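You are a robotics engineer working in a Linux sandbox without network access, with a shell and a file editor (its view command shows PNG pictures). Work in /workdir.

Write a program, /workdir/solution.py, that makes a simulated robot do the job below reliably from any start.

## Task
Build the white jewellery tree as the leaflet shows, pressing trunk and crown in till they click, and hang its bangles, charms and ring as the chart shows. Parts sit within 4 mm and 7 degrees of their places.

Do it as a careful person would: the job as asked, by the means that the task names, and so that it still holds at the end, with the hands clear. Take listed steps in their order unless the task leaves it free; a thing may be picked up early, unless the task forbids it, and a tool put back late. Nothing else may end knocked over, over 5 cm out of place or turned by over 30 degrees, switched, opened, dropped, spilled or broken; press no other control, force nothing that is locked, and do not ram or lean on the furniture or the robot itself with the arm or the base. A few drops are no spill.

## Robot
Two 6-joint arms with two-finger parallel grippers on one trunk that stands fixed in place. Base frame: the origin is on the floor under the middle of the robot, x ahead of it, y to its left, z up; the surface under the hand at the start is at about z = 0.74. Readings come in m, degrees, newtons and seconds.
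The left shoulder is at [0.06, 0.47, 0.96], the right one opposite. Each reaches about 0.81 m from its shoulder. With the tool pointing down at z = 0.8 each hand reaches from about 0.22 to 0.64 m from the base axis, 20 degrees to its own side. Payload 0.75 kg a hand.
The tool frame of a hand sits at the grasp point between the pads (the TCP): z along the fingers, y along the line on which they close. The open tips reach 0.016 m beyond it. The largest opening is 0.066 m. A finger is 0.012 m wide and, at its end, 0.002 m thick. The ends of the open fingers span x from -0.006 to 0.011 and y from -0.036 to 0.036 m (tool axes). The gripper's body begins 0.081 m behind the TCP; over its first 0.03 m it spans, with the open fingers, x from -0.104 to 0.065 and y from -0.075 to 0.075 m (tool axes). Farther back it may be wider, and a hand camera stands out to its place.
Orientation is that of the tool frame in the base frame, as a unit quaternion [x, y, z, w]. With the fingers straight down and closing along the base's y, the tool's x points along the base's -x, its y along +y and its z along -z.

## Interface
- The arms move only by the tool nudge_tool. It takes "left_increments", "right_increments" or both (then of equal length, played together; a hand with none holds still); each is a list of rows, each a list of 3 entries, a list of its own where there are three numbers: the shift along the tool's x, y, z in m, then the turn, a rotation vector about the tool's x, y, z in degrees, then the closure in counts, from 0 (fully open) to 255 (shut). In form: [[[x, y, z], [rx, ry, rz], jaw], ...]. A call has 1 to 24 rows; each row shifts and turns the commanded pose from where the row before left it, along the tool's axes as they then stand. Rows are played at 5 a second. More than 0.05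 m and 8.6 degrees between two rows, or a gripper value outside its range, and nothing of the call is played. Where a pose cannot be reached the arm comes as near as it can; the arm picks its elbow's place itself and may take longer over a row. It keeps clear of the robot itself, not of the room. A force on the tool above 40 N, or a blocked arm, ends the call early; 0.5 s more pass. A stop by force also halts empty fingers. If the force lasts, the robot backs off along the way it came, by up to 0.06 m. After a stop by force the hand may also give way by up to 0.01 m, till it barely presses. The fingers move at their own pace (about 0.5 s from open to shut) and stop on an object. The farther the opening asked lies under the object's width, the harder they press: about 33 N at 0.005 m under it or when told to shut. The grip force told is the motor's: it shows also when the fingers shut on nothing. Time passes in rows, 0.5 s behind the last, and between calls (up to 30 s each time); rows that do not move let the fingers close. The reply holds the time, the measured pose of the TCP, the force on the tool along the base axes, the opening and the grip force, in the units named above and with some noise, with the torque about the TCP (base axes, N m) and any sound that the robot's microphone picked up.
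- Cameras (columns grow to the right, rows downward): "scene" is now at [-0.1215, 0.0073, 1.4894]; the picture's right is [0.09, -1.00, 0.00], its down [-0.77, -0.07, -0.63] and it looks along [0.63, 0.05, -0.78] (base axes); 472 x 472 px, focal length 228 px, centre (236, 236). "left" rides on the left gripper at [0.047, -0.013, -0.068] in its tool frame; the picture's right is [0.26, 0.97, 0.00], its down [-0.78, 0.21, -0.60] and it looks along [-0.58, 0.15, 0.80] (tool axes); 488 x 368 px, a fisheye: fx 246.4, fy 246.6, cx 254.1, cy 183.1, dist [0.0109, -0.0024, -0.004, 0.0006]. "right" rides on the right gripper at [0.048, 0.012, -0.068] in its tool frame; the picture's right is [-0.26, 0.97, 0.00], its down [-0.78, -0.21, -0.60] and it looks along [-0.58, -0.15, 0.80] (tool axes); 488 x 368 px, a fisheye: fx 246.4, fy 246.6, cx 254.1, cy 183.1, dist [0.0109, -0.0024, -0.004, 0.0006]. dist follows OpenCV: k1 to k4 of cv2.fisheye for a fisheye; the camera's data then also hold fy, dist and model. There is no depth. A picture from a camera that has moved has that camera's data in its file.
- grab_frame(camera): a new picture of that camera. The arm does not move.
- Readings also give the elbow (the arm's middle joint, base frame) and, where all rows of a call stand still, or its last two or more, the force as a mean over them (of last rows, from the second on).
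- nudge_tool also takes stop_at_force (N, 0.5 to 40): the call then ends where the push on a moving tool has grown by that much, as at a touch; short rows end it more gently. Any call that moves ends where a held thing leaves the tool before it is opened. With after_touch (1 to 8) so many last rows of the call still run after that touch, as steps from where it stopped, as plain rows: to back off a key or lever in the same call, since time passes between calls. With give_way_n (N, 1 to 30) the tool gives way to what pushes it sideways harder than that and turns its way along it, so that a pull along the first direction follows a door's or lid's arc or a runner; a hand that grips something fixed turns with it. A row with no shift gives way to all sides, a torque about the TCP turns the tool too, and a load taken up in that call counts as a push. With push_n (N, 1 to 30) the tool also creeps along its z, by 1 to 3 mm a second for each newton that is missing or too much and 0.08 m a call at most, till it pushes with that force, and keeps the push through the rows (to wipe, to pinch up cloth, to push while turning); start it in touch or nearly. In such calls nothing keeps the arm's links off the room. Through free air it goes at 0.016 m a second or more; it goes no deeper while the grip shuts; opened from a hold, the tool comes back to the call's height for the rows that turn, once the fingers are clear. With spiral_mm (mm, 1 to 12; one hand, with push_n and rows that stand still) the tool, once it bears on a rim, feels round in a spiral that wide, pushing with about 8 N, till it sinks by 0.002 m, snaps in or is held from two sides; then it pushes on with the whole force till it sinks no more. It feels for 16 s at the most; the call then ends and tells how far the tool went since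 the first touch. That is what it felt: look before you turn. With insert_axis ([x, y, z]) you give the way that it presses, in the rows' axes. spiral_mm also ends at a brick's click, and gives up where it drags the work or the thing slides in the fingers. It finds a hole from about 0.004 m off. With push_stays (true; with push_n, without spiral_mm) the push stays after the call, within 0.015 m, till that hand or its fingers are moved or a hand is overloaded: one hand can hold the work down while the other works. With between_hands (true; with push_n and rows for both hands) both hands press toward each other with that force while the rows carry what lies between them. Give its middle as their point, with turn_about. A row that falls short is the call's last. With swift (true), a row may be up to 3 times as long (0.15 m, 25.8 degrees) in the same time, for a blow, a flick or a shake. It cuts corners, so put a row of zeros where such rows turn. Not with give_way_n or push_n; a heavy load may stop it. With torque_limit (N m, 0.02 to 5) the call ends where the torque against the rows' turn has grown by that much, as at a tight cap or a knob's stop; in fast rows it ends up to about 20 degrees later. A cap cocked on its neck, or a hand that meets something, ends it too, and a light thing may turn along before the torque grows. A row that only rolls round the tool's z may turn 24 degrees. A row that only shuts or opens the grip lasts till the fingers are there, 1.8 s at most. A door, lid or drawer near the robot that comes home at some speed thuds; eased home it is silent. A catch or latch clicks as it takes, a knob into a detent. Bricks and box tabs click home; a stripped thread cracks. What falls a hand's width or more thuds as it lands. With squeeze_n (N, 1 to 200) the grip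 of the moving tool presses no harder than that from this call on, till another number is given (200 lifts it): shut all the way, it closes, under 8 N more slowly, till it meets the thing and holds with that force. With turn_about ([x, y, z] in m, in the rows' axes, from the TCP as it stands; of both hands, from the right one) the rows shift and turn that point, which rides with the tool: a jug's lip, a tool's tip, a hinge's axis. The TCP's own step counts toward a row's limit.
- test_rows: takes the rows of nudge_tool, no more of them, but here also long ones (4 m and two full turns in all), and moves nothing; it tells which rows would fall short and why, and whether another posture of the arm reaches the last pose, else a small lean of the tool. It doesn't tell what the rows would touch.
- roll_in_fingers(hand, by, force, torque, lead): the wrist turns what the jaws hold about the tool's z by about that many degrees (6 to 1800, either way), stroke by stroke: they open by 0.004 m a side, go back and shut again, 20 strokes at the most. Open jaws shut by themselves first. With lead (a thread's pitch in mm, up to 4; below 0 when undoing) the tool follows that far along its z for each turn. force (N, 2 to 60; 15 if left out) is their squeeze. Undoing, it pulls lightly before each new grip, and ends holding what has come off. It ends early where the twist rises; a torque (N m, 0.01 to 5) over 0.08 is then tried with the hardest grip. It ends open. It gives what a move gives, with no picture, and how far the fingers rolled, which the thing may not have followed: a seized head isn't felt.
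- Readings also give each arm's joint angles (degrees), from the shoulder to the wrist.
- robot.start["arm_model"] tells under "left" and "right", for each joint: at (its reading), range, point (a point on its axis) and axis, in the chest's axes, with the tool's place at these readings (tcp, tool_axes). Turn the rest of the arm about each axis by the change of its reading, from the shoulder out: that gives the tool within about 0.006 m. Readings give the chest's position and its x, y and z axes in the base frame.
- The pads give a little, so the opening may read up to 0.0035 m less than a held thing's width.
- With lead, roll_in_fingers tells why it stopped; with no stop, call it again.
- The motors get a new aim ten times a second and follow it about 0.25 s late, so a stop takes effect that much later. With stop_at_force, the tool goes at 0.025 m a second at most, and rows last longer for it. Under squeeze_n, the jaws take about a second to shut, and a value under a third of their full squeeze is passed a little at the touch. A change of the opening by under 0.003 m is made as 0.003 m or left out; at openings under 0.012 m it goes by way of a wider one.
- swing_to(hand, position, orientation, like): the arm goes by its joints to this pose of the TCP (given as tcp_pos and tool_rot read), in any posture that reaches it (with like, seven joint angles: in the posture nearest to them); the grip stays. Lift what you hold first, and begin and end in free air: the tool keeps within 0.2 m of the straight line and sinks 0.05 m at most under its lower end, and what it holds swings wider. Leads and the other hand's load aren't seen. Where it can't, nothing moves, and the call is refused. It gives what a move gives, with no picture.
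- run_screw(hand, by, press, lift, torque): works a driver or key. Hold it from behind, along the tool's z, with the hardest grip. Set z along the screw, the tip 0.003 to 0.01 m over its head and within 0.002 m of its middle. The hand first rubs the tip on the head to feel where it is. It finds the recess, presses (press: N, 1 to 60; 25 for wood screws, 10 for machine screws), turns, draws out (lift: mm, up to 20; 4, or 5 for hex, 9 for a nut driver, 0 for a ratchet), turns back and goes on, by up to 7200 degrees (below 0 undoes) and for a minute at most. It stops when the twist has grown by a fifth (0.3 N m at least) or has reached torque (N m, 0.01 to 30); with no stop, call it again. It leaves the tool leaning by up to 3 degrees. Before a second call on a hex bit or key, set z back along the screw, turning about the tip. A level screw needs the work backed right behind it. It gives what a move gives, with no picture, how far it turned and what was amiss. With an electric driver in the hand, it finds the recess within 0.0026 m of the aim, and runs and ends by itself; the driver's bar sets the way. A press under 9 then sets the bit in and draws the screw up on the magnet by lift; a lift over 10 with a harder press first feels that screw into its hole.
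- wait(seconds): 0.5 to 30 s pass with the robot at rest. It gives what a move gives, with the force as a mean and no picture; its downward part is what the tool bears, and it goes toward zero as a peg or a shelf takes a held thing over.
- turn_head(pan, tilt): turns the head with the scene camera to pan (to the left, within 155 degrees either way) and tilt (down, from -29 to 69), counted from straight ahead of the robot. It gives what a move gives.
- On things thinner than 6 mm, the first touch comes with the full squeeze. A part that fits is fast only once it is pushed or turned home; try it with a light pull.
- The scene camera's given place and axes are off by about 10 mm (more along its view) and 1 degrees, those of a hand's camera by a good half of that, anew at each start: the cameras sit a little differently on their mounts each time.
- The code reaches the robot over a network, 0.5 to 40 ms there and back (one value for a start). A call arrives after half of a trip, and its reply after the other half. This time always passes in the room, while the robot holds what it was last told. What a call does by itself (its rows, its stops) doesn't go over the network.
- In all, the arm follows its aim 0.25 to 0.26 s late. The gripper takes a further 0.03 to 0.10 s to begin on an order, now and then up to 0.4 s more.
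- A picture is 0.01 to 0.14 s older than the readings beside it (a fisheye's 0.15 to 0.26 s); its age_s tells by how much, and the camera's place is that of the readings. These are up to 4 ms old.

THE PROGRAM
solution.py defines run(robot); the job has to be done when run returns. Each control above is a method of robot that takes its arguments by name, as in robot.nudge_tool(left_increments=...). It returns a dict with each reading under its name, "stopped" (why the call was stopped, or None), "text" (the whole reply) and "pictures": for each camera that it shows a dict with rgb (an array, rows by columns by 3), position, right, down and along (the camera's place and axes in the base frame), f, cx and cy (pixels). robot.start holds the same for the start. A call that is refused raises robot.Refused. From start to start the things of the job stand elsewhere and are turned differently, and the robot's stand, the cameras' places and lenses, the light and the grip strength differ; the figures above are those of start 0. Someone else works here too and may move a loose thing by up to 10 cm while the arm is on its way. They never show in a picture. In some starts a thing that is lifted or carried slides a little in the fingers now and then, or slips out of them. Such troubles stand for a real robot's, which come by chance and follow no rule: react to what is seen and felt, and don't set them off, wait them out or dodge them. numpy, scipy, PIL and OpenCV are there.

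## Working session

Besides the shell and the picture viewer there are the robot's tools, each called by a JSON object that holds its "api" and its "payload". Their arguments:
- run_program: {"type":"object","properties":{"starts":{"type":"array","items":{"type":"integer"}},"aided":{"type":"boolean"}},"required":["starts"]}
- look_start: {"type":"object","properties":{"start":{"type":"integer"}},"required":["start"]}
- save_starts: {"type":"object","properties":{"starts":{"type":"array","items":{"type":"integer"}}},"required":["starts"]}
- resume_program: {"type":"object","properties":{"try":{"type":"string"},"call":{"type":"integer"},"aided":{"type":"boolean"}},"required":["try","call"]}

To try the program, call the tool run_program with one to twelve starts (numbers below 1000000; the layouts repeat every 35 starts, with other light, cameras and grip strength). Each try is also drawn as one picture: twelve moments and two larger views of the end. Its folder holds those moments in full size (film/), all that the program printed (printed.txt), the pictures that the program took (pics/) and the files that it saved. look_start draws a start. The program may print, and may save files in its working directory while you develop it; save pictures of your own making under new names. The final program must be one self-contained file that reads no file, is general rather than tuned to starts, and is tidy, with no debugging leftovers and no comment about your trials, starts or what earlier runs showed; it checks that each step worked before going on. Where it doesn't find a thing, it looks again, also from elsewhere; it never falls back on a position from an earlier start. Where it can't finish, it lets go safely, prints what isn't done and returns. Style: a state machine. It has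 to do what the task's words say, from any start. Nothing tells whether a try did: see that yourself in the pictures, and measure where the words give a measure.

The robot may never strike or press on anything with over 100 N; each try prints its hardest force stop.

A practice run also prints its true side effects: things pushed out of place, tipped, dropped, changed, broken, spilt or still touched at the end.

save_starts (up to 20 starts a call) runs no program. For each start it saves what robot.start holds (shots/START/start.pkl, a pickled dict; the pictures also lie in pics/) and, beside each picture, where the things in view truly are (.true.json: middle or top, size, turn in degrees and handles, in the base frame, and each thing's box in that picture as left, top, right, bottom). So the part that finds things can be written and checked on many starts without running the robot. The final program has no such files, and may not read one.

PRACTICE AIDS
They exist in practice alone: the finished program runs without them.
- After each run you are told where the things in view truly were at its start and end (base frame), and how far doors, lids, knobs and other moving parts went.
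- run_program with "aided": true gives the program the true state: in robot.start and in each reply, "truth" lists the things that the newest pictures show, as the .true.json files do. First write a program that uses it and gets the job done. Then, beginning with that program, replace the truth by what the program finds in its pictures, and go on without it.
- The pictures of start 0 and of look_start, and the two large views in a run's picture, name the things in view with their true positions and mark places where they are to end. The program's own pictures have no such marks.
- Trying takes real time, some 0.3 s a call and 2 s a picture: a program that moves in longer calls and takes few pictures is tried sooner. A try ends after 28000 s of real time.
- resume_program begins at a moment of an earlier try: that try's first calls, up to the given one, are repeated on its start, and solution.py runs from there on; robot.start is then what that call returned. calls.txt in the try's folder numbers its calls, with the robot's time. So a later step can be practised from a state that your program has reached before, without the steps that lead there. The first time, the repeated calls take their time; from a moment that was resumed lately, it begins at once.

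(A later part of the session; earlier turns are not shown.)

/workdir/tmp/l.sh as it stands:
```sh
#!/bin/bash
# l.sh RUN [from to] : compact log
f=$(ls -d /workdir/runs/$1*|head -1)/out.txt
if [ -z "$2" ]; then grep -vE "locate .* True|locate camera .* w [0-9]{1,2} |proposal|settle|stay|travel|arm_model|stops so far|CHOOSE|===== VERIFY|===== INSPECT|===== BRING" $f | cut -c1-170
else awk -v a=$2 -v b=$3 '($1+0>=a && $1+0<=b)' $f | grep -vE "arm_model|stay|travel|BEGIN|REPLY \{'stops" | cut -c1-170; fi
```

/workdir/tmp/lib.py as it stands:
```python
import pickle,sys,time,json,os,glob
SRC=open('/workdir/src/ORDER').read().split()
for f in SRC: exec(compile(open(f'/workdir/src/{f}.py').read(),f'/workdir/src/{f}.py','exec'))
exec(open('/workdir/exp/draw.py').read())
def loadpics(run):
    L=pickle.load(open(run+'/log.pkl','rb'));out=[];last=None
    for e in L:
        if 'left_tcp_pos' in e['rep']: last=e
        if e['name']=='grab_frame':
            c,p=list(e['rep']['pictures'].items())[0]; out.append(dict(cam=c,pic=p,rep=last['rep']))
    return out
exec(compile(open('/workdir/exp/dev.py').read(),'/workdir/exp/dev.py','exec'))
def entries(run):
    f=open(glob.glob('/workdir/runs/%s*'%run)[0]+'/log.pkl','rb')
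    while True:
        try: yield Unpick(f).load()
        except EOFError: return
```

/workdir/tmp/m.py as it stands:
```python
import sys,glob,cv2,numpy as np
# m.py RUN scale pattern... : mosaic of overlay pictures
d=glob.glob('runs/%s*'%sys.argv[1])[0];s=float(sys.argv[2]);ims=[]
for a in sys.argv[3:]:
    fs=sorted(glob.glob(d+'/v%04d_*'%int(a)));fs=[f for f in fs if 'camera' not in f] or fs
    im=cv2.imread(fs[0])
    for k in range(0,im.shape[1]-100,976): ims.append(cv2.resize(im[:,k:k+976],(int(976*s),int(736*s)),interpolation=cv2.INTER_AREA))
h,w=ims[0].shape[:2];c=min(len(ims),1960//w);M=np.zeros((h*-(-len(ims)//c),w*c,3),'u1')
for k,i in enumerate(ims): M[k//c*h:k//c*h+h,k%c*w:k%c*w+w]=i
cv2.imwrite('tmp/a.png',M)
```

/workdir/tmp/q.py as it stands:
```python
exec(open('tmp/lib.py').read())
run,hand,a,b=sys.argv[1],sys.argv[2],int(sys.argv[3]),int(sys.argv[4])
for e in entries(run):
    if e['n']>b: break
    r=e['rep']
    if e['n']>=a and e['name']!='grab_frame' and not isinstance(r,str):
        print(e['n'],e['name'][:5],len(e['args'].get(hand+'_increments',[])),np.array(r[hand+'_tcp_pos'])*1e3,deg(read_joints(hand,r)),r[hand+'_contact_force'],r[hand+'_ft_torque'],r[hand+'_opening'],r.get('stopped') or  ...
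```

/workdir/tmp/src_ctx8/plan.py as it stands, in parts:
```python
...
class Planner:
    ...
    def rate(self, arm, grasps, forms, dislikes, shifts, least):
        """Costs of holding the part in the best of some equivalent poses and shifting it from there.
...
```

```bash
cd /workdir && awk '($1+0>=328 && $1+0<=372)' runs/023_start50/out.txt | grep -E "settle| at \[" | sed -e 's/  */ /g' | cut -c1-170; python3 tmp/q.py 023_start50 right 328 372 | cut -c1-120
```

```text
 328 511.3 at [ 1.6 1.77 24.33] tilt 2.1 -1.0 0.0
 329 512.6 settle right [-1.61 -1.75 -6.33 0.78 0.12 1. ] step [-0.69 1.17 0. ] got [-0.52 1.09 0.02] lead [-0.31 -0.43 -0.09 -0.65 -0.44 0.53] [0. 0. 0.]
 330 513.5 settle right [-0.8 -0.39 -1.68 -0.11 0.16 0.61] step [-0.1 0. 0. ] got [-0.11 0.08 0.04] lead [-0.14 -0.51 -0.13 -0.22 -0.08 0.49] [0. 0. 0.]
 332 513.5 at [-3.43 -1.25 17.28] tilt 2.3 2.7 0.0
 333 515.1 settle right [ 3.44 1.23 0.72 0.53 -0.91 -0.91] step [0.43 0.5 0. ] got [ 0.32 0.64 -0. ] lead [ 0.22 -0.46 -0.13 0.72 -0.37 -0.23] [0. 0. 0.]
 334 516.0 settle right [ 0.96 1.12 3.9 0.41 -0.43 -0.26] step [0.1 0. 0. ] got [0.16 0. 0.02] lead [ 0.08 -0.46 -0.14 0.19 -0.6 -0.12] [0. 0. 0.]
 336 516.0 at [ 1.84 1.61 17.49] tilt 1.3 3.5 0.0
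 337 517.2 settle right [-1.85 -1.6 0.51 -0.56 0.52 0.14] step [-0.56 0. 0. ] got [-0.48 -0. 0.03] lead [-0.19 -0.46 -0.17 -0.04 -0.67 0.44] [0. 0. 0.]
 338 518.1 settle right [-0.3 0.11 1.44 -0.44 0.45 -0.47] step [ 0.13 -0.63 0. ] got [ 0.18 -0.3 0. ] lead [ 0.04 -2.87 -0.17 -0.35 0.02 0.34] [0. 0. 0.]
 339 519.0 settle right [ 0.61 -0.75 2.02 -0.25 -0.13 -0.37] step [-0.04 -0.38 0. ] got [ 0.01 -0.29 0.05] lead [-0.16 -3. -0.23 0.01 0.09 0.25] [1. 0. 0.]
 340 520.0 settle right [ 0.99 -0.54 1.44 0.11 -0.09 -0.47] step [-0.05 0. 0. ] got [-0.04 -0.05 -0.03] lead [-0.2 -2.95 -0.2 -0.06 -0.14 0.32] [0. 0. 0.]
 342 520.0 at [ 0.5 0.01 17.82] tilt 0.4 -6.2 0.0
 343 521.2 settle right [-0.5 -0.01 -2. 0.03 0.05 -0.23] step [0.08 0. 0. ] got [ 0.04 -0.05 0.03] lead [ 0.13 -2.9 -0.23 -0.23 0.4 0.46] [0. 0. 0.]
 345 521.2 at [-1.34 -2.19 17.78] tilt 1.5 -6.1 0.0
 346 522.8 settle right [ 1.35 2.18 0.21 0.6 -0.65 -0.28] step [0.36 0.56 0. ] got [ 0.31 0.33 -0.01] lead [ 0.19 -0.47 -0.22 0.28 0.01 -0.05] [0. 0. 0.]
 347 523.7 settle right [-0.02 0.33 -1.45 0.14 -0.07 0.06] step [0.05 0.28 0. ] got [0.04 0.21 0.02] lead [ 0.15 -0.25 -0.24 0.53 -0.37 -0.2 ] [0. 0. 0.]
 349 523.7 at [ 1.13 1.86 17.61] tilt 1.2 3.9 0.0
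 350 524.9 settle right [-1.14 -1.85 0.39 -0.3 0.67 0.08] step [-0.52 0. 0. ] got [-0.45 0.16 0.05] lead [-0.17 -0.4 -0.29 -0.27 -0.24 0.52] [0. 0. 0.]
 351 525.8 settle right [-0.6 0.38 1.85 -0.51 0.39 -0.2 ] step [ 0.11 -0.67 0. ] got [ 0.11 -0.28 -0.01] lead [ 0.1 -2.93 -0.29 -0.42 -0.01 0.53] [0. 0. 0.]
 352 526.8 settle right [ 0.11 0.43 3.79 -0.03 -0.12 -0.14] step [ 0.02 -0.44 0. ] got [ 0.18 -0.43 0.06] lead [-0.01 -2.92 -0.34 -0.51 -0.09 0.52] [0. 0. 0.]
 353 527.7 settle right [ 0.68 -1.07 0.49 0.02 -0.08 -0.17] step [-0.14 0. 0. ] got [-0.04 -0.04 0. ] lead [-0.23 -2.88 -0.35 -0.03 -0.21 0.22] [0. 0. 0.]
 354 528.6 settle right [ 0.93 -0.97 0.43 0.1 -0.04 -0.27] step [-0.08 0. 0. ] got [-0.05 -0.08 0.01] lead [-0.19 -2.8 -0.35 0.22 -0.25 0.08] [0. 0. 0.]
 356 528.6 at [-2.1 -1.73 17.69] tilt 1.8 -4.7 0.0
 357 530.1 settle right [ 2.11 1.72 0.31 0.68 -0.76 -0.41] step [0.33 0.63 0. ] got [ 0.37 0.14 -0.02] lead [ 0.05 -0.2 -0.34 0.03 -0.66 0.31] [0. 1. 0.]
 358 531.1 settle right [-1.38 0.46 -4.16 0.21 0.14 0.26] step [-0.04 0.55 0. ] got [ 0. 0.85 -0.04] lead [-0.16 -0.46 -0.3 0.03 -0.16 0.33] [1. 0. 0.]
 359 532.0 settle right [ 0.81 -0.54 2.48 0.05 0.01 -0.02] step [-0.15 0. 0. ] got [-0.05 -0. -0. ] lead [-0.29 -0.46 -0.3 -0.31 -0.66 0.55] [1. 0. 0.]
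 360 532.9 settle right [-0.59 0.42 1.58 -0.05 0.12 0.19] step [-0.1 0. 0. ] got [-0.1 0. 0.05] lead [-0.19 -0.46 -0.35 -0.11 -0.33 0.5 ] [0. 0. 0.]
 362 532.9 at [ 3.05 0.88 17.59] tilt 3.7 2.4 0.0
 363 534.1 settle right [-3.05 -0.86 0.41 -0.48 1.58 1.51] step [-0.45 -0.81 0. ] got [-0.33 -0.58 0.01] lead [-0.27 -2.77 -0.35 -0.11 -0.28 0.16] [0. 0. 0.]
 364 535.0 settle right [ 1.1 -0.36 3. -0.02 0.16 0.83] step [-0.5 0. -0.78] got [-0.4 -0.09 -0.68] lead [-0.25 -2.68 -0.9 -0.45 -0.41 0.49] [0. 0. 0.]
 366 535.0 at [-2.69 -1.16 18.17] tilt 2.4 -4.6 0.0
 367 536.2 settle right [ 2.69 1.14 -0.18 0.24 -0.86 -1.16] step [0.57 0. 0. ] got [ 0.6 0. -0.23] lead [ 0.06 -2.69 -0.66 0.28 -0.06 -0.25] [0. 0. 0.]
 368 537.2 settle right [ 0.7 -1.7 -1.54 0.38 -0.5 -0.61] step [-0.11 0. 0. ] got [-0.03 -0.04 -0.02] lead [-0.2 -2.64 -0.65 -0.24 0.25 0.29] [1. 0. 0.]
 369 538.1 settle right [-0.41 -0.98 -2.16 0.46 -0.34 -0.48] step [0.24 0. 0.77] got [0.18 0. 0.9 ] lead [ 0.16 -2.64 -0.11 0.24 -0.01 -0.19] [0. 0. 0.]
 370 539.0 settle right [ 0.85 0.79 1.87 0.47 -0.48 0.01] step [0.13 0. 0. ] got [ 0.09 -0.05 0.01] lead [ 0.18 -2.6 -0.13 0.58 -0.31 -0.14] [0. 0. 0.]
 372 539.0 at [ 0.2 1.56 17.21] tilt 0.6 -4.2 0.0
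329 nudge 2 [ 620.5 -105.6  893.3] [ 25.31  48.3   84.16 -40.39 -43.92 -74.48] [2.2, 1.7, 2.9] [-0.15, 0.16, -0.15] 0.00
330 nudge 2 [ 619.  -105.7  891. ] [ 25.2   48.37  84.21 -41.41 -43.93 -74.19] [-1.2, -0.5, 2.7] [0.04, -0.01, -0.04] 0.
333 nudge 2 [ 620.7 -105.7  887.8] [ 25.51  49.02  84.2  -38.71 -44.31 -76.79] [-2.1, -1.1, 4.4] [-0.19, 0.12, -0.07] 0.
334 nudge 2 [ 621.4 -105.4  890.3] [ 25.68  49.02  84.22 -37.39 -44.72 -77.59] [-4.7, -2.2, 3.5] [-0.05, 0.11, -0.09] 0.
337 nudge 2 [ 620.2 -107.   889.5] [ 25.2   49.02  84.25 -39.39 -45.21 -76.37] [0.6, 1.8, 2.3] [-0.12, 0.14, -0.18] 0.00
338 nudge 2 [ 619.9 -105.9  889.1] [ 25.38  48.72  84.25 -39.79 -44.1  -75.37] [8.9, 3.9, -6.7] [0.16, -0.12, 0.06] 0.00
339 nudge 2 [ 619.7 -105.6  889.9] [ 25.39  48.42  84.3  -40.38 -43.6  -75.27] [4.3, 2.3, -5.9] [0.21, -0.07, 0.04] 0.00
340 nudge 2 [ 620.9 -106.5  891.4] [ 25.35  48.38  84.28 -39.83 -43.64 -75.62] [8.5, 4.8, -6.2] [-0.22, 0.1, -0.05] 0.00
343 nudge 2 [ 620.7 -106.2  891.6] [ 25.39  48.32  84.31 -39.8  -43.59 -75.61] [6.9, 1.6, -6.1] [0.08, -0.13, 0.11] 0.00
346 nudge 2 [ 621.3 -104.9  893. ] [ 25.71  48.65  84.3  -37.62 -44.48 -77.52] [-0.8, -0.5, 3.0] [-0.09, 0.02, 0.05] 0.0
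347 nudge 2 [ 620.7 -104.8  890.8] [ 25.75  48.86  84.32 -37.49 -44.51 -77.78] [1.5, 0.3, 3.9] [-0.21, 0.1, -0.04] 0.008
350 nudge 2 [ 620.9 -107.2  889.1] [ 25.3   49.02  84.37 -38.61 -45.1  -76.61] [-2.7, 0.3, 2.1] [-0.12, 0.12, -0.16] 0.0
351 nudge 2 [ 620.8 -106.6  887.5] [ 25.41  48.74  84.36 -39.3  -43.78 -75.8 ] [5.7, 1.1, -6.2] [0.16, -0.09, 0.06] 0.00
352 nudge 2 [ 619.9 -105.2  890.9] [ 25.6   48.31  84.42 -39.38 -43.4  -75.68] [5.4, 1.6, -5.1] [0.22, -0.08, 0.06] 0.00
353 nudge 2 [ 619.6 -105.2  891.1] [ 25.55  48.27  84.42 -39.7  -43.41 -75.58] [5.1, 3.2, -5.4] [-0.05, 0.04, -0.02] 0.0
354 nudge 2 [ 620.1 -105.8  891.6] [ 25.51  48.19  84.43 -39.71 -43.31 -75.58] [2.4, 2.4, -4.7] [0.07, -0.04, -0.02] 0.0
357 nudge 2 [ 622.3 -105.1  895.8] [ 25.88  48.33  84.41 -36.61 -44.08 -78.41] [1.0, -0.2, 4.0] [-0.23, 0.1, -0.08] 0.00
358 nudge 2 [ 620.4 -104.3  889.1] [ 25.88  49.18  84.38 -36.69 -45.01 -78.4 ] [-3.5, -1.1, 3.6] [-0.15, 0.14, -0.14] 0.
359 nudge 2 [ 621.6 -105.3  890. ] [ 25.83  49.18  84.38 -36.19 -45.09 -78.77] [-0.2, 0.8, 2.7] [-0.23, 0.12, -0.02] 0.0
360 nudge 2 [ 620.5 -105.2  891.1] [ 25.73  49.18  84.42 -36.61 -45.71 -78.58] [-3.0, -1.1, 2.4] [-0.12, 0.11, -0.1] 0.0
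363 nudge 2 [ 618.3 -105.2  888.9] [ 25.4   48.6   84.43 -40.32 -44.19 -74.5 ] [3.8, 1.4, -6.1] [0.17, -0.13, 0.04] 0.00
364 nudge 2 [ 619.8 -105.6  891.9] [ 25.    48.51  83.75 -42.4  -44.08 -72.88] [-1.2, 0.3, -4.6] [-0.07, 0.04, -0.09] 0.
367 nudge 2 [ 621.2 -102.6  893.4] [ 25.59  48.51  83.52 -40.47 -43.31 -74.64] [-1.0, -1.5, -4.1] [0.08, -0.11, 0.2] 0.0
368 nudge 2 [ 622.  -103.3  894.1] [ 25.57  48.47  83.5  -40.19 -43.22 -75.09] [-0.1, 0.1, -4.0] [0.08, -0.13, 0.14] 0.0
369 nudge 2 [ 620.6 -105.   890.1] [ 25.75  48.47  84.39 -38.42 -43.32 -76.51] [9.2, 5.1, -5.1] [0.0, -0.06, 0.09] 0.008
370 nudge 2 [ 620.8 -104.6  890.9] [ 25.84  48.43  84.41 -38.   -43.32 -77.28] [6.4, 3.1, -4.2] [-0.16, 0.1, -0.01] 0.00
```

```bash
cd /workdir; awk '($1+0>=331 && $1+0<=366)' runs/023_start50/out.txt | grep -E "locate| at \[" | sed -e 's/  */ /g' | cut -c1-190; python3 tmp/m.py 023_start50 0.5 332 336 362 366
```

```text
 331 513.5 locate camera blur 0.6 share 0.68 w 231 True [-0.11 0.08 -0.31 -0. 0.01 -0.04] [0.26 0.24 0.32 0.05 0.06 0.09] | 0.75/60 0.95/31 0.62/19 0.31/13 0.66/40 0.59/68
 332 513.5 locate camera blur 0.4 share 0.74 w 503 True [ 0.11 -0.03 -0.11 0.01 -0.01 -0.01] [0.26 0.24 0.25 0.06 0.06 0.06] | 0.81/83 0.00/0 0.75/86 0.74/117 0.67/87 0.72/130
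 332 513.5 locate long right bough blur 2.6 share 0.58 w 111 True [ 2.38 -0.23 0.22 -0.19 -1.91 1.92] [0.2 0.24 0.11 0.12 0.33 0.38] | 0.73/103
 332 513.5 at [-3.43 -1.25 17.28] tilt 2.3 2.7 0.0
 335 516.0 locate camera blur 0.5 share 0.70 w 210 True [-0.31 0.05 -0.19 0.04 -0.05 -0.04] [0.25 0.23 0.31 0.05 0.06 0.08] | 0.75/54 0.96/30 0.77/8 0.41/14 0.65/36 0.61/68
 336 516.0 locate camera blur 0.3 share 0.73 w 497 True [ 0. -0. -0.09 -0.01 0.01 -0.02] [0.22 0.21 0.22 0.05 0.06 0.05] | 0.83/77 0.00/0 0.78/86 0.76/117 0.63/87 0.70/129
 336 516.0 locate long right bough blur 2.6 share 0.64 w 109 True [-1.53 -0.73 0.41 -0.4 1.42 -0.18] [0.2 0.24 0.11 0.12 0.31 0.38] | 0.78/94
 336 516.0 at [ 1.84 1.61 17.49] tilt 1.3 3.5 0.0
 341 520.0 locate camera blur 0.6 share 0.68 w 217 True [-0.04 0.19 -0.28 -0.04 0.08 0.01] [0.26 0.23 0.32 0.05 0.06 0.08] | 0.76/57 0.96/31 0.63/12 0.38/14 0.66/34 0.57/68
 342 520.0 locate camera blur 0.4 share 0.74 w 499 True [ 0.12 -0.01 0. -0.03 0.03 0.02] [0.23 0.22 0.22 0.05 0.06 0.05] | 0.84/79 0.00/0 0.79/85 0.77/117 0.64/88 0.70/130
 342 520.0 locate long right bough blur 2.6 share 0.61 w 109 True [-0.26 -0.13 -0.06 0.05 0.04 -0.04] [0.22 0.25 0.12 0.13 0.33 0.4 ] | 0.77/96
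 342 520.0 at [ 0.5 0.01 17.82] tilt 0.4 -6.2 0.0
 344 521.2 locate camera blur 0.4 share 0.68 w 219 True [-0.09 -0.01 -0.2 -0.02 0.02 -0.03] [0.21 0.19 0.27 0.05 0.06 0.07] | 0.75/57 0.96/31 0.72/12 0.33/15 0.64/37 0.58/68
 345 521.2 locate camera blur 0.3 share 0.75 w 498 True [ 0.08 -0.04 -0.05 0.01 -0.01 0.01] [0.2 0.19 0.19 0.05 0.05 0.05] | 0.84/79 0.00/0 0.79/85 0.76/117 0.65/87 0.71/130
 345 521.2 locate long right bough blur 2.6 share 0.58 w 108 True [ 1.9 1.18 -0.29 0.39 -1.51 0.06] [0.2 0.23 0.12 0.13 0.32 0.39] | 0.78/97
 345 521.2 at [-1.34 -2.19 17.78] tilt 1.5 -6.1 0.0
 348 523.7 locate camera blur 0.5 share 0.69 w 214 True [-0.34 0.03 -0.23 0.02 0. -0.03] [0.23 0.21 0.28 0.05 0.06 0.07] | 0.76/55 0.96/30 0.62/11 0.34/14 0.64/39 0.61/65
 349 523.7 locate camera blur 0.3 share 0.75 w 495 True [ 0.07 -0.04 -0.01 -0.03 0.01 0.01] [0.2 0.19 0.19 0.05 0.05 0.05] | 0.85/76 0.00/0 0.80/85 0.75/117 0.64/87 0.72/130
 349 523.7 locate long right bough blur 2.7 share 0.64 w 108 True [-1.72 -1.1 0.33 -0.35 1.47 0.01] [0.2 0.24 0.12 0.13 0.31 0.4 ] | 0.78/94
 349 523.7 at [ 1.13 1.86 17.61] tilt 1.2 3.9 0.0
 355 528.6 locate camera blur 0.6 share 0.68 w 222 True [-0.04 0.08 -0.24 -0.06 0.04 -0.01] [0.25 0.23 0.31 0.05 0.06 0.08] | 0.75/58 0.96/31 0.66/16 0.38/14 0.61/38 0.61/65
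 356 528.6 locate camera blur 0.4 share 0.74 w 497 True [ 0.06 0.05 -0.05 -0.02 0.02 -0.02] [0.23 0.21 0.22 0.05 0.06 0.05] | 0.82/79 0.00/0 0.79/83 0.76/117 0.64/88 0.72/130
 356 528.6 locate long right bough blur 2.6 share 0.59 w 108 True [ 1.71 0.91 -0.29 0.37 -1.5 0.27] [0.21 0.24 0.12 0.13 0.32 0.39] | 0.77/97
 356 528.6 at [-2.1 -1.73 17.69] tilt 1.8 -4.7 0.0
 361 532.9 locate camera blur 0.6 share 0.69 w 220 True [-0.34 -0.06 -0.16 -0.03 0.02 -0.08] [0.26 0.24 0.32 0.06 0.07 0.08] | 0.73/57 0.96/29 0.63/11 0.44/14 0.66/40 0.62/69
 362 532.9 locate camera blur 0.4 share 0.75 w 490 True [ 0.02 -0.08 -0.13 0.07 -0.05 -0.01] [0.23 0.22 0.22 0.05 0.06 0.05] | 0.83/72 0.00/0 0.80/83 0.77/117 0.66/87 0.72/130
 362 532.9 locate long right bough blur 2.6 share 0.70 w 103 True [-2.85 0.47 -0.22 0.4 2.02 -2.65] [0.2 0.25 0.13 0.14 0.31 0.39] | 0.79/93
 362 532.9 at [ 3.05 0.88 17.59] tilt 3.7 2.4 0.0
 365 535.0 locate camera blur 0.6 share 0.68 w 232 True [ 0.01 0.2 -0.15 0.01 0. 0.03] [0.26 0.24 0.32 0.05 0.06 0.08] | 0.76/62 0.96/30 0.62/19 0.29/15 0.64/38 0.61/69
 366 535.0 locate camera blur 0.3 share 0.74 w 495 True [-0.01 -0.01 -0.04 -0. -0.01 0. ] [0.21 0.2 0.2 0.05 0.05 0.05] | 0.82/77 0.00/0 0.76/83 0.77/117 0.66/87 0.73/130
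 366 535.0 locate long right bough blur 2.6 share 0.62 w 106 True [ 2.52 -0.27 0.35 -0.4 -1.62 2.46] [0.2 0.24 0.12 0.13 0.31 0.39] | 0.73/103
 366 535.0 at [-2.69 -1.16 18.17] tilt 2.4 -4.6 0.0
```

View /workdir/tmp/a.png

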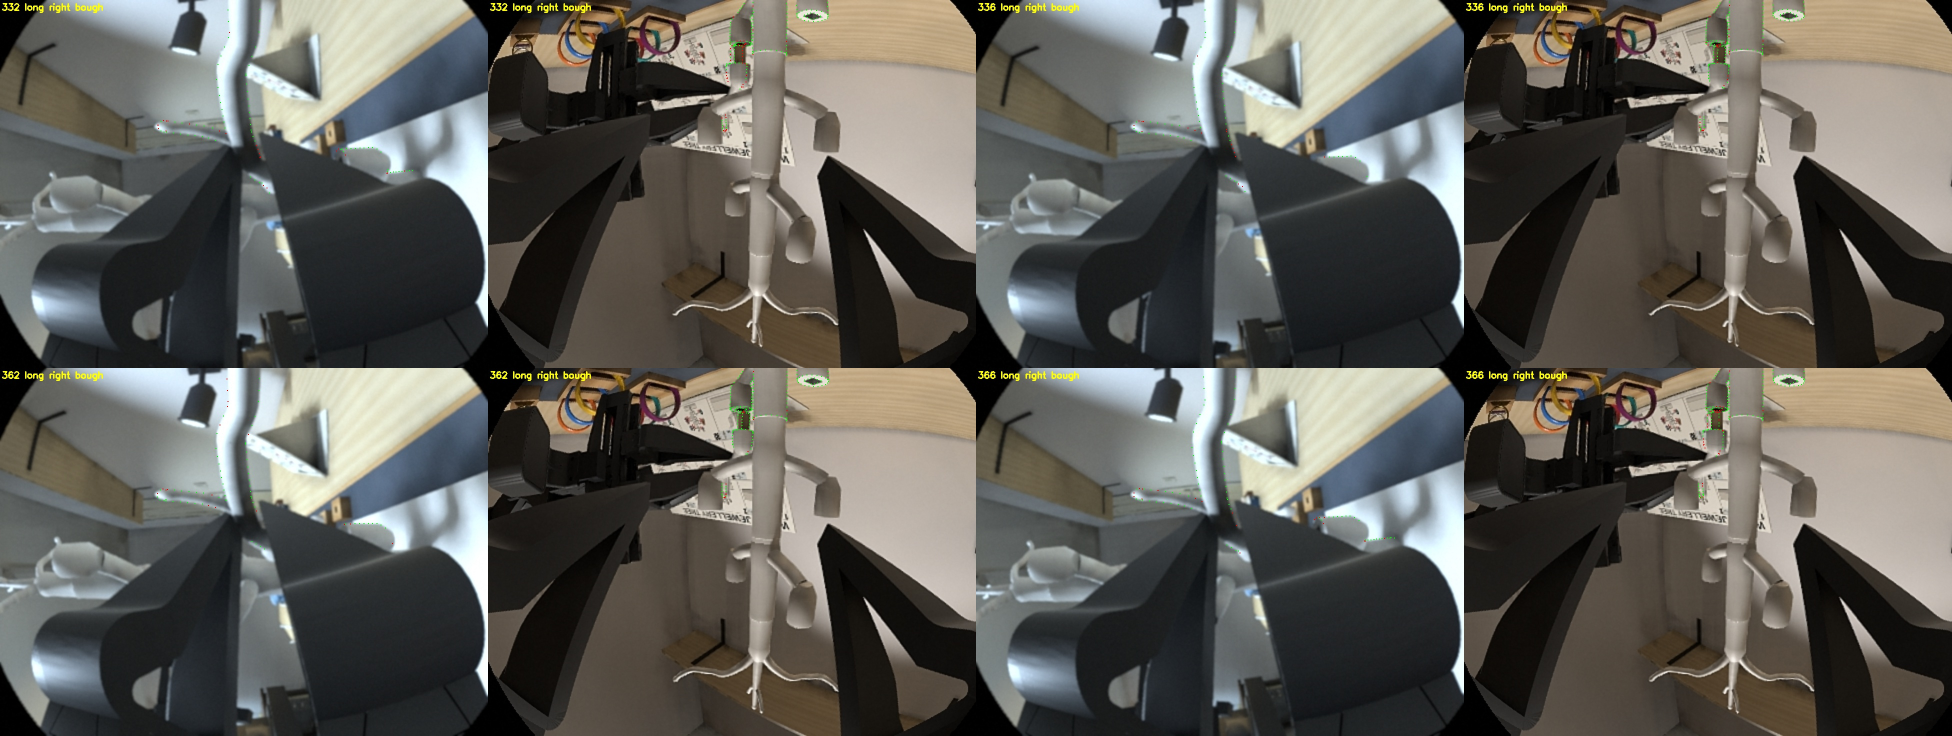

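```bash
cd /workdir; awk '($1+0>=1197 && $1+0<=1235)|| ($1+0>=1315 && $1+0<=1345) || ($1+0>=1550 && $1+0<=1580)' runs/023_start37/out.txt | grep -E "locate spur|=====|vantage" | sed -e 's/  */ /g' | cut -c1-150; tmp/l.sh 023_start37 130 175 | grep -vE "locate|settle" | cut -c1-130
```

```text
1197 1671.7 ===== CHOOSE short left bough wall 2764 cpu 215 mem 203
1197 1671.7 ===== PICK spur wall 2764 cpu 215 mem 203
1199 1684.5 locate spur blur 1.9 share 0.73 w 52 True [-0.52 -1. -0.47 0.72 -0.2 -0. ] [0.22 0.73 0.28 0.81 0.33 3.16] |
1201 1686.5 locate spur blur 2.4 share 0.73 w 53 True [-0.22 -1.27 -0.51 0.23 -0.07 -0. ] [0.17 0.61 0.18 0.72 0.26 3.32] |
1203 1689.5 ===== DRAW spur wall 2786 cpu 222 mem 203
1209 1695.6 ===== INSPECT spur wall 2799 cpu 222 mem 203
1210 1695.6 locate spur blur 5.9 share 0.66 w 63 True [ 0.66 -0.15 0.19 0.1 0.95 -0.22] [0.08 0.35 0.1 0.53 0.19 1.6 ] |
1217 1711.5 locate spur blur 5.3 share 0.56 w 111 True [ 0.4 1.34 0.51 -0.37 -0.94 -5.7 ] [0.08 0.27 0.1 0.39 0.2 1.92] |
1217 1711.5 ===== BRING spur wall 2818 cpu 223 mem 203
1223 1726.2 vantage right 21.4
1226 1734.0 ===== INSERT spur wall 2840 cpu 225 mem 203
1228 1734.0 locate spur blur 1.5 share 0.73 w 105 True [-0.02 -1.3 -0.37 0. 0.54 1.07] [0.06 0.21 0.09 0.38 0.17 1.24] | 0.40/178
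1232 1736.1 locate spur blur 1.5 share 0.77 w 103 True [-0.06 -0.19 -0.09 0.03 0.16 -0.33] [0.06 0.19 0.09 0.39 0.17 1.22] | 0.39/190
1235 1737.2 locate spur blur 1.5 share 0.74 w 104 True [-0. 0.04 -0.02 0.33 0.03 -0.08] [0.06 0.19 0.08 0.37 0.17 1.25] | 0.42/187
1315 1786.5 ===== RECOVER spur wall 3008 cpu 230 mem 203
1320 1792.9 ===== INSPECT spur wall 3019 cpu 230 mem 203
1321 1792.9 locate spur blur 5.9 share 0.78 w 63 True [ 0.05 0.34 -0.12 1.14 -0.13 0.32] [0.07 0.35 0.1 0.51 0.17 1.59] |
1328 1803.2 locate spur blur 5.3 share 0.60 w 111 True [ 0.06 -0.02 0.12 -1.32 -0.22 -2.06] [0.09 0.25 0.1 0.39 0.18 1.98] |
1328 1803.2 ===== BRING spur wall 3031 cpu 231 mem 203
1335 1819.6 vantage right 20.2
1338 1827.8 ===== INSERT spur wall 3051 cpu 232 mem 203
1340 1827.8 locate spur blur 1.5 share 0.73 w 99 True [ 0.02 -0.01 -0.11 0.32 0.1 2.04] [0.07 0.2 0.09 0.41 0.17 1.24] | 0.40/172
1344 1829.9 locate spur blur 1.4 share 0.72 w 98 True [-0.06 0.13 0.05 0.09 0.14 -0.56] [0.06 0.19 0.08 0.42 0.16 1.24] | 0.37/198
1550 1995.3 ===== INSPECT spur wall 3393 cpu 248 mem 188
1551 1995.3 locate spur blur 6.0 share 0.73 w 63 True [ 0.13 -0.06 -0.08 0.03 -0.36 1.15] [0.07 0.36 0.1 0.52 0.17 1.58] |
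1558 2006.1 locate spur blur 5.4 share 0.72 w 108 True [-0.03 0.14 -0.02 0.31 0.11 4.82] [0.08 0.23 0.08 0.36 0.18 1.86] |
1558 2006.1 ===== BRING spur wall 3405 cpu 249 mem 188
1564 2019.6 vantage right 18.7
1567 2025.9 ===== INSERT spur wall 3421 cpu 250 mem 188
1569 2025.9 locate spur blur 1.5 share 0.73 w 103 True [ 0.04 -0.34 -0.01 -0.29 -0.43 -1.37] [0.07 0.18 0.08 0.36 0.17 1.23] | 0.76/185
1575 2030.0 locate spur blur 1.4 share 0.70 w 102 True [ 0.03 0. -0.06 0.32 -0.05 0.25] [0.07 0.19 0.08 0.4 0.17 1.26] | 0.80/202
1578 2031.1 locate spur blur 1.4 share 0.70 w 102 True [-0.04 -0.22 0.01 -0.54 0.05 -0.17] [0.07 0.18 0.07 0.38 0.17 1.26] | 0.72/201
 130  241.1 ===== PICK medium trunk wall 360 cpu 48 mem 240
 130  241.1 plan right (8.6, 0) home
 137  254.6 grip right 0.0185 0.02054 33.4 [ 2.41 -0.13  4.65]
 137  254.6 ===== DRAW medium trunk wall 377 cpu 51 mem 240
 139  257.8 rose [-1.49 -1.12 36.02] [-1.8, -1.6, -1.2]
 139  257.8 ===== INSPECT medium trunk wall 380 cpu 51 mem 240
 140  257.8 place cost 1.7
 140  257.8 ===== BRING medium trunk wall 381 cpu 51 mem 240
 142  268.6 vantage left 17.5
 145  276.5 ===== INSERT medium trunk wall 396 cpu 52 mem 240
 147  276.5 at [ 3.17 -1.83 22.66] tilt 1.2 -0.8 0.0
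 151  278.5 at [ 0.34 -0.99 18.2 ] tilt 1.4 -1.7 0.0
 154  279.6 at [-0.46 -0.34 13.83] tilt 0.9 -2.6 0.0
 157  281.9 at [ 0.17 -0.21 10.65] tilt 0.3 -1.7 0.0
 160  283.0 at [-0.15 -0.28  9.62] tilt 0.3 4.6 1.0
 163  284.1 at [-0.51 -0.2   5.51] tilt 0.5 5.6 0.0
 163  284.1 ===== PRESS medium trunk wall 421 cpu 52 mem 240
 164  285.2 pushed 2 [0.26 0.66 4.16] [-9.8, -12.5, 7.4] 0.0185
 165  286.1 pushed 6 [0.58 0.86 3.71] [-2.0, -2.6, 13.0] 0.0185
 166  287.0 pushed 10 [0.56 1.03 3.59] [-4.4, -3.7, 17.2] 0.0185
 167  287.9 pushed 14 [0.73 1.18 3.25] [-12.4, -16.2, 22.6] 0.0185
 168  288.9 pushed 18 [0.91 1.28 3.21] [-3.7, -1.5, 27.6] 0.0185
 169  289.8 pushed 22 [1.13 1.14 2.94] [-6.5, -4.4, 32.5] 0.0185
 170  290.7 pushed 26 [1.16 1.28 2.81] [-7.8, -10.8, 36.9] 0.0185
 171  291.6 REPLY {'stopped': 'stopped in row 2 (right hand): the force on the tool passed its limit at 40 N (the readings are fro
 172  292.4 SETBACK PRESS stopped in row 2 (right hand): the force on the tool passed its limit at 40 N (the readings are from aft
 172  292.4 ===== RECOVER medium trunk wall 445 cpu 53 mem 240
 174  294.6 drawn [-0.83 -0.44  0.67] 0.5 [4.1, 4.6, -4.4]
 175  296.8 drawn [ 0.04 -0.28  4.84] 0.2 [2.0, 4.1, -5.4]
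```

```bash
cd /workdir
g(){ tmp/l.sh 023_start$1 $2 $3 | grep -vE "locate camera|settle|wall" | sed -e 's/\] \[[0-9][^,]*$//' -e 's/  */ /g' | cut -c1-120; }; g 49 236 271; echo; g 54 1085 1133;
```

```text
 237 388.7 grip right 0.0159 0.016800000000000002 33.4 [ 2.38 -0.76 23. ]
 239 391.7 rose [ 2.26 -2.07 43.6 ] [2.5, 0.0, -1.6]
 240 391.7 locate crown blur 6.9 share 0.50 w 127 True [ 0.8 0.51 0.3 -0.19 -0.36 0.33
 240 391.7 place cost 2.4
 243 405.3 vantage left 9.1
 246 407.3 locate crown blur 3.5 share 0.58 w 280 True [-0. 0.36 -1.72 -0.29 -0.49 3.26
 246 407.3 at [-2.86 -2.89 25.01] tilt 3.9 0.7 0.0
 253 412.9 locate crown blur 3.6 share 0.61 w 272 True [-0. -0.02 -0.07 0.03 -0.02 4. 
 253 412.9 at [-1.76 -2.38 16.68] tilt 5.7 0.5 2.0
 259 419.4 SETBACK INSERT the right arm is held up
 261 421.7 drawn [-0.03 0.05 -0.05] 0.1 [8.7, 16.1, 2.2]
 262 423.8 drawn [-0.52 -1.21 0.06] 0.8 [3.1, 8.3, 1.1]
 263 425.9 drawn [-0.99 -0.52 0.09] 1.2 [-6.5, -12.8, 0.9]
 264 428.0 drawn [0.43 0.13 0.02] 1.1 [-2.8, -2.4, 3.3]
 265 430.1 drawn [-0.09 0.22 0.09] 0.7 [4.4, 8.5, 4.7]
 266 432.2 drawn [0.11 0.03 0.05] 1.0 [8.8, 15.8, 6.4]
 267 434.4 drawn [-0. -0.05 -0.02] 0.9 [7.7, 16.3, 8.0]
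 270 439.4 SETBACK RECOVER the crown does not come out
 270 439.4 vantage right 3.7

1087 1469.5 locate short left bough blur 1.9 share 0.41 w 101 True [ 0.14 -0.11 0.34 -1.09 -0.36 -0.08
1087 1469.5 at [ 0.51 -0.5 18.77] tilt 1.7 4.1 1.0
1090 1471.2 locate short left bough blur 1.9 share 0.44 w 103 True [-0.27 -0.07 0.11 0.25 0.39 -0.08
1090 1471.2 at [ 1.34 -0.61 20.66] tilt 1.3 3.9 0.0
1097 1476.6 locate short left bough blur 1.9 share 0.45 w 103 True [-0.06 -0.77 0.13 -1.51 -1.12 -1.45
1097 1476.6 at [ 0.15 -0.76 15.62] tilt 3.0 13.9 1.0
1100 1478.1 locate short left bough blur 1.9 share 0.41 w 111 True [-0.02 -0.44 0.46 -1.43 1.73 1.92
1100 1478.1 at [-0.54 -1.15 15.76] tilt 4.1 11.8 2.0
1106 1484.4 SETBACK INSERT the left arm is held up
1108 1486.7 drawn [-1.33 1.02 0.7 ] 0.3 [-1.4, 2.2, -0.7]
1109 1488.8 drawn [ 0.07 -0.26 3.05] 0.3 [4.7, -3.7, 2.1]
1111 1491.3 rose [5.04 1.01 6.73] [9.9, -7.4, 3.6]
1112 1491.3 locate short left bough blur 6.7 share 0.30 w 71 True [-0.6 -2.47 1.27 -3.47 1.7 3.47
1112 1491.3 place cost inf
1112 1491.3 pass 17.9 [ 65. 35. 67. -12. 65. -108.] [ 46. 35. 126. 153. 72. 12.]
1115 1501.9 locate short left bough blur 4.1 share 0.45 w 38 True STRAY from 0.17 [ 0.6 -1.84 0.35 -10.06 -9.36 -10.98
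1118 1513.8 locate short left bough blur 3.9 share 0.50 w 114 True STRAY from 0.11 [ 2.58 1.99 -1.77 13.09 -4.38 -5.77
1120 1516.3 SETBACK HAND_OVER the right arm has fallen short
1124 1520.2 locate short left bough blur 5.9 share 0.44 w 45 True STRAY from 0.29 [ -2.5 -1.99 1.37 -13.66 6.71 1.84
1124 1520.2 place cost inf
1124 1520.2 pass 17.5 [ 78. 34. 84. -62. 53. -38.] [ 47. 30. 130. 157. 65. -34.]
1128 1533.5 locate short left bough blur 3.2 share 0.39 w 48 True [-0.34 -0.14 -0.33 -0.35 4.15 8.28
1131 1540.6 locate short left bough blur 3.3 share 0.45 w 106 True STRAY from 0.15 [ 2.53 2.25 0.13 13.1 -12.87 -6.96
1131 1540.6 SETBACK HAND_OVER the short left bough is not where it was
```

```bash
cd /workdir && export OMP_NUM_THREADS=1 OPENBLAS_NUM_THREADS=1; awk '($1+0>=246 && $1+0<=262)' runs/023_start49/out.txt | grep -E "settle" | sed -e 's/  */ /g' | cut -c1-170;  python3 tmp/q.py 023_start49 right 244 260 | cut -c1-130 | sed -n '1~2p'; grep -E " at \[" runs/023_start54/out.txt | awk '$1>1040 && $1<1090' | cut -c1-70;  python3 tmp/m.py 023_start49 0.5 253; cp tmp/a.png tmp/b.png; python3 tmp/m.py 023_start54 0.5 1097; python3 -c "
import cv2,numpy as np;cv2.imwrite('tmp/a.png',np.hstack([cv2.imread('tmp/b.png'),cv2.imread('tmp/a.png')]))"
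```

```text
 247 409.2 settle right [ 2.94 2.92 -6.97 -0.19 -0.96 -2.14] step [ 0.06 5.2 -7.63] got [ 0.03 3.01 -3.6 ] lead [ 0.16 1.94 -5.34 -0.42 0.33 -2.08] [0. 0. 0.]
 248 410.1 settle right [ 1.8 3.31 0.16 0.17 -0.18 -1.35] step [ 0.02 3.21 -6.08] got [ 0.05 1.32 -2.08] lead [ 0.12 1.54 -4.89 -0.28 0.2 -2.23] [0. 0. 0.]
 249 411.0 settle right [ 2.03 3.22 2.3 0.41 -0.15 -1.07] step [-0.03 2.51 -5.25] got [ 0.03 1.06 -2.33] lead [-0.17 1.09 -3.8 -0.33 0.13 -1.61] [1. 0. 0.]
 250 411.9 settle right [ 1.87 2.17 1.4 0.46 -0.21 -1.03] step [-0.06 2.12 -4.3 ] got [-0.02 -0. 0. ] lead [-0.23 1.77 -5.18 -0.29 0.16 -1.99] [1. 1. 1.]
 251 412.9 settle right [ 1.71 2.32 1.42 0.45 -0.22 -1.02] step [-0.04 2.13 -4.3 ] got [-0.01 0.31 -0.59] lead [-0.21 1.61 -4.74 -0.23 0.16 -1.91] [1. 2. 2.]
 254 414.6 settle right [ 1.77 2.35 1.35 0.45 -0.21 -3.43] step [ 0.02 5.61 -10.97] got [-0.02 1.21 -2.08] lead [ -0.17 4.35 -10.07 -0.32 0.34 -4.36] [1. 3. 3.]
 255 415.5 settle right [ 2.21 4.67 2.82 0.2 -0.06 -2.79] step [ 0.03 4.67 -9.46] got [ 0.01 1.38 -2.62] lead [ 0.12 3.38 -8.17 -0.28 0.04 -3.95] [0. 4. 4.]
 256 416.7 settle right [ 2.24 5.1 2.79 0.77 -0.15 -2.63] step [ 0.02 3.69 -7.65] got [0.05 0.05 0.83] lead [ 0.09 3.88 -9.96 1.12 -0.38 -5.14] [0. 5. 5.]
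 257 417.6 settle right [ 1.86 4.85 2.82 1.08 0.6 -2.63] step [-0.03 3.54 -8.28] got [-0.01 -0.21 0.1 ] lead [ -0.13 4.15 -10.01 1.46 -0.49 -5.25] [0. 6. 6.]
 258 418.5 settle right [ 1.96 4.61 2.83 1.18 0.25 -2.74] step [-0.02 3.8 -8.48] got [-0.05 -0.15 -0.32] lead [-0.12 4.5 -9.93 0.81 -0.37 -4.88] [0. 7. 7.]
 261 421.7 settle right [0. 0. 5. 0. 0. 0.] step [ 0. 0. -0.92] got [ 0.01 -0.03 0.09] lead [-0.04 -0.95 -2.05 0.19 -0.02 -1.59] [0. 7. 1.]
 262 423.8 settle right [ 0.06 -0.09 5. 0.04 -0.01 -0.02] step [-0.01 0. -0.93] got [-0.01 -0.98 1.89] lead [-0.03 0.04 -3.84 0.13 0.04 -1.92] [0. 7. 2.]
244 nudge 0 [ 497.6    0.4 1053.1] [ 65.08  59.69  32.09 -90.89  83.67  90.21] [2.1, 6.2, 0.7] [0.02, 0.04, -0.16] 0.0159 
248 nudge 2 [ 497.5    1.2 1043.5] [ 65.16  64.02  26.41 -92.29  85.51  88.51] [-6.2, -17.3, 0.2] [0.04, 0.08, 0.27] 0.0159 
250 nudge 2 [ 497.9    2.3 1044.4] [ 65.16  65.07  24.08 -92.09  85.57  87.11] [-6.5, -13.7, 0.0] [-0.02, -0.07, 0.18] 0.0159 
254 nudge 2 [ 497.5   -0.1 1043. ] [ 65.13  66.59  21.4  -92.16  86.61  86.39] [-6.2, -13.6, 1.2] [0.02, 0.03, 0.29] 0.0159 
256 nudge 2 [ 497.     0.8 1042.6] [ 65.19  68.03  19.61 -93.68  86.82  85.22] [4.6, 10.9, 5.7] [-0.03, 0.05, -0.29] 0.0159 
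258 nudge 2 [ 497.9    0.9 1043.1] [ 65.13  67.67  19.38 -92.33  86.51  84.2 ] [-5.9, -10.3, 4.5] [-0.04, -0.07, -0.13] 0.0159 
260 nudge 4 [ 497.     0.1 1042.9] [ 65.17  65.93  23.11 -92.8   86.52  86.61] [8.5, 16.3, 2.5] [0.05, -0.08, -0.1] 0.0159 
1042 1436.3 at [-1.75 -1.07 19.17] tilt 2.9 -7.1 0.0
1046 1438.9 at [ 1.3  -0.06 18.56] tilt 0.6 1.4 1.0
1049 1440.6 at [ 0.32 -0.57 15.62] tilt 2.0 10.5 2.0
1052 1442.3 at [-0.07 -0.49 15.73] tilt 0.5 2.8 0.0
1055 1445.2 at [ 0.8  -0.52 15.43] tilt 2.0 10.8 0.0
1058 1448.1 at [ 2.52 -0.46 15.7 ] tilt 0.8 2.2 0.0
1065 1453.5 at [-0.44 -1.35 15.66] tilt 1.5 0.0 0.0
1068 1455.1 at [ 3.08  1.69 16.92] tilt 1.7 2.7 0.0
1075 1460.5 at [-1.06 -0.69 15.62] tilt 1.5 8.4 0.0
1078 1462.1 at [-1.64 -0.35 15.83] tilt 0.6 -5.8 1.0
1081 1465.0 at [ 2.13 -2.26 24.56] tilt 2.0 -1.7 0.0
1087 1469.5 at [ 0.51 -0.5  18.77] tilt 1.7 4.1 1.0
```

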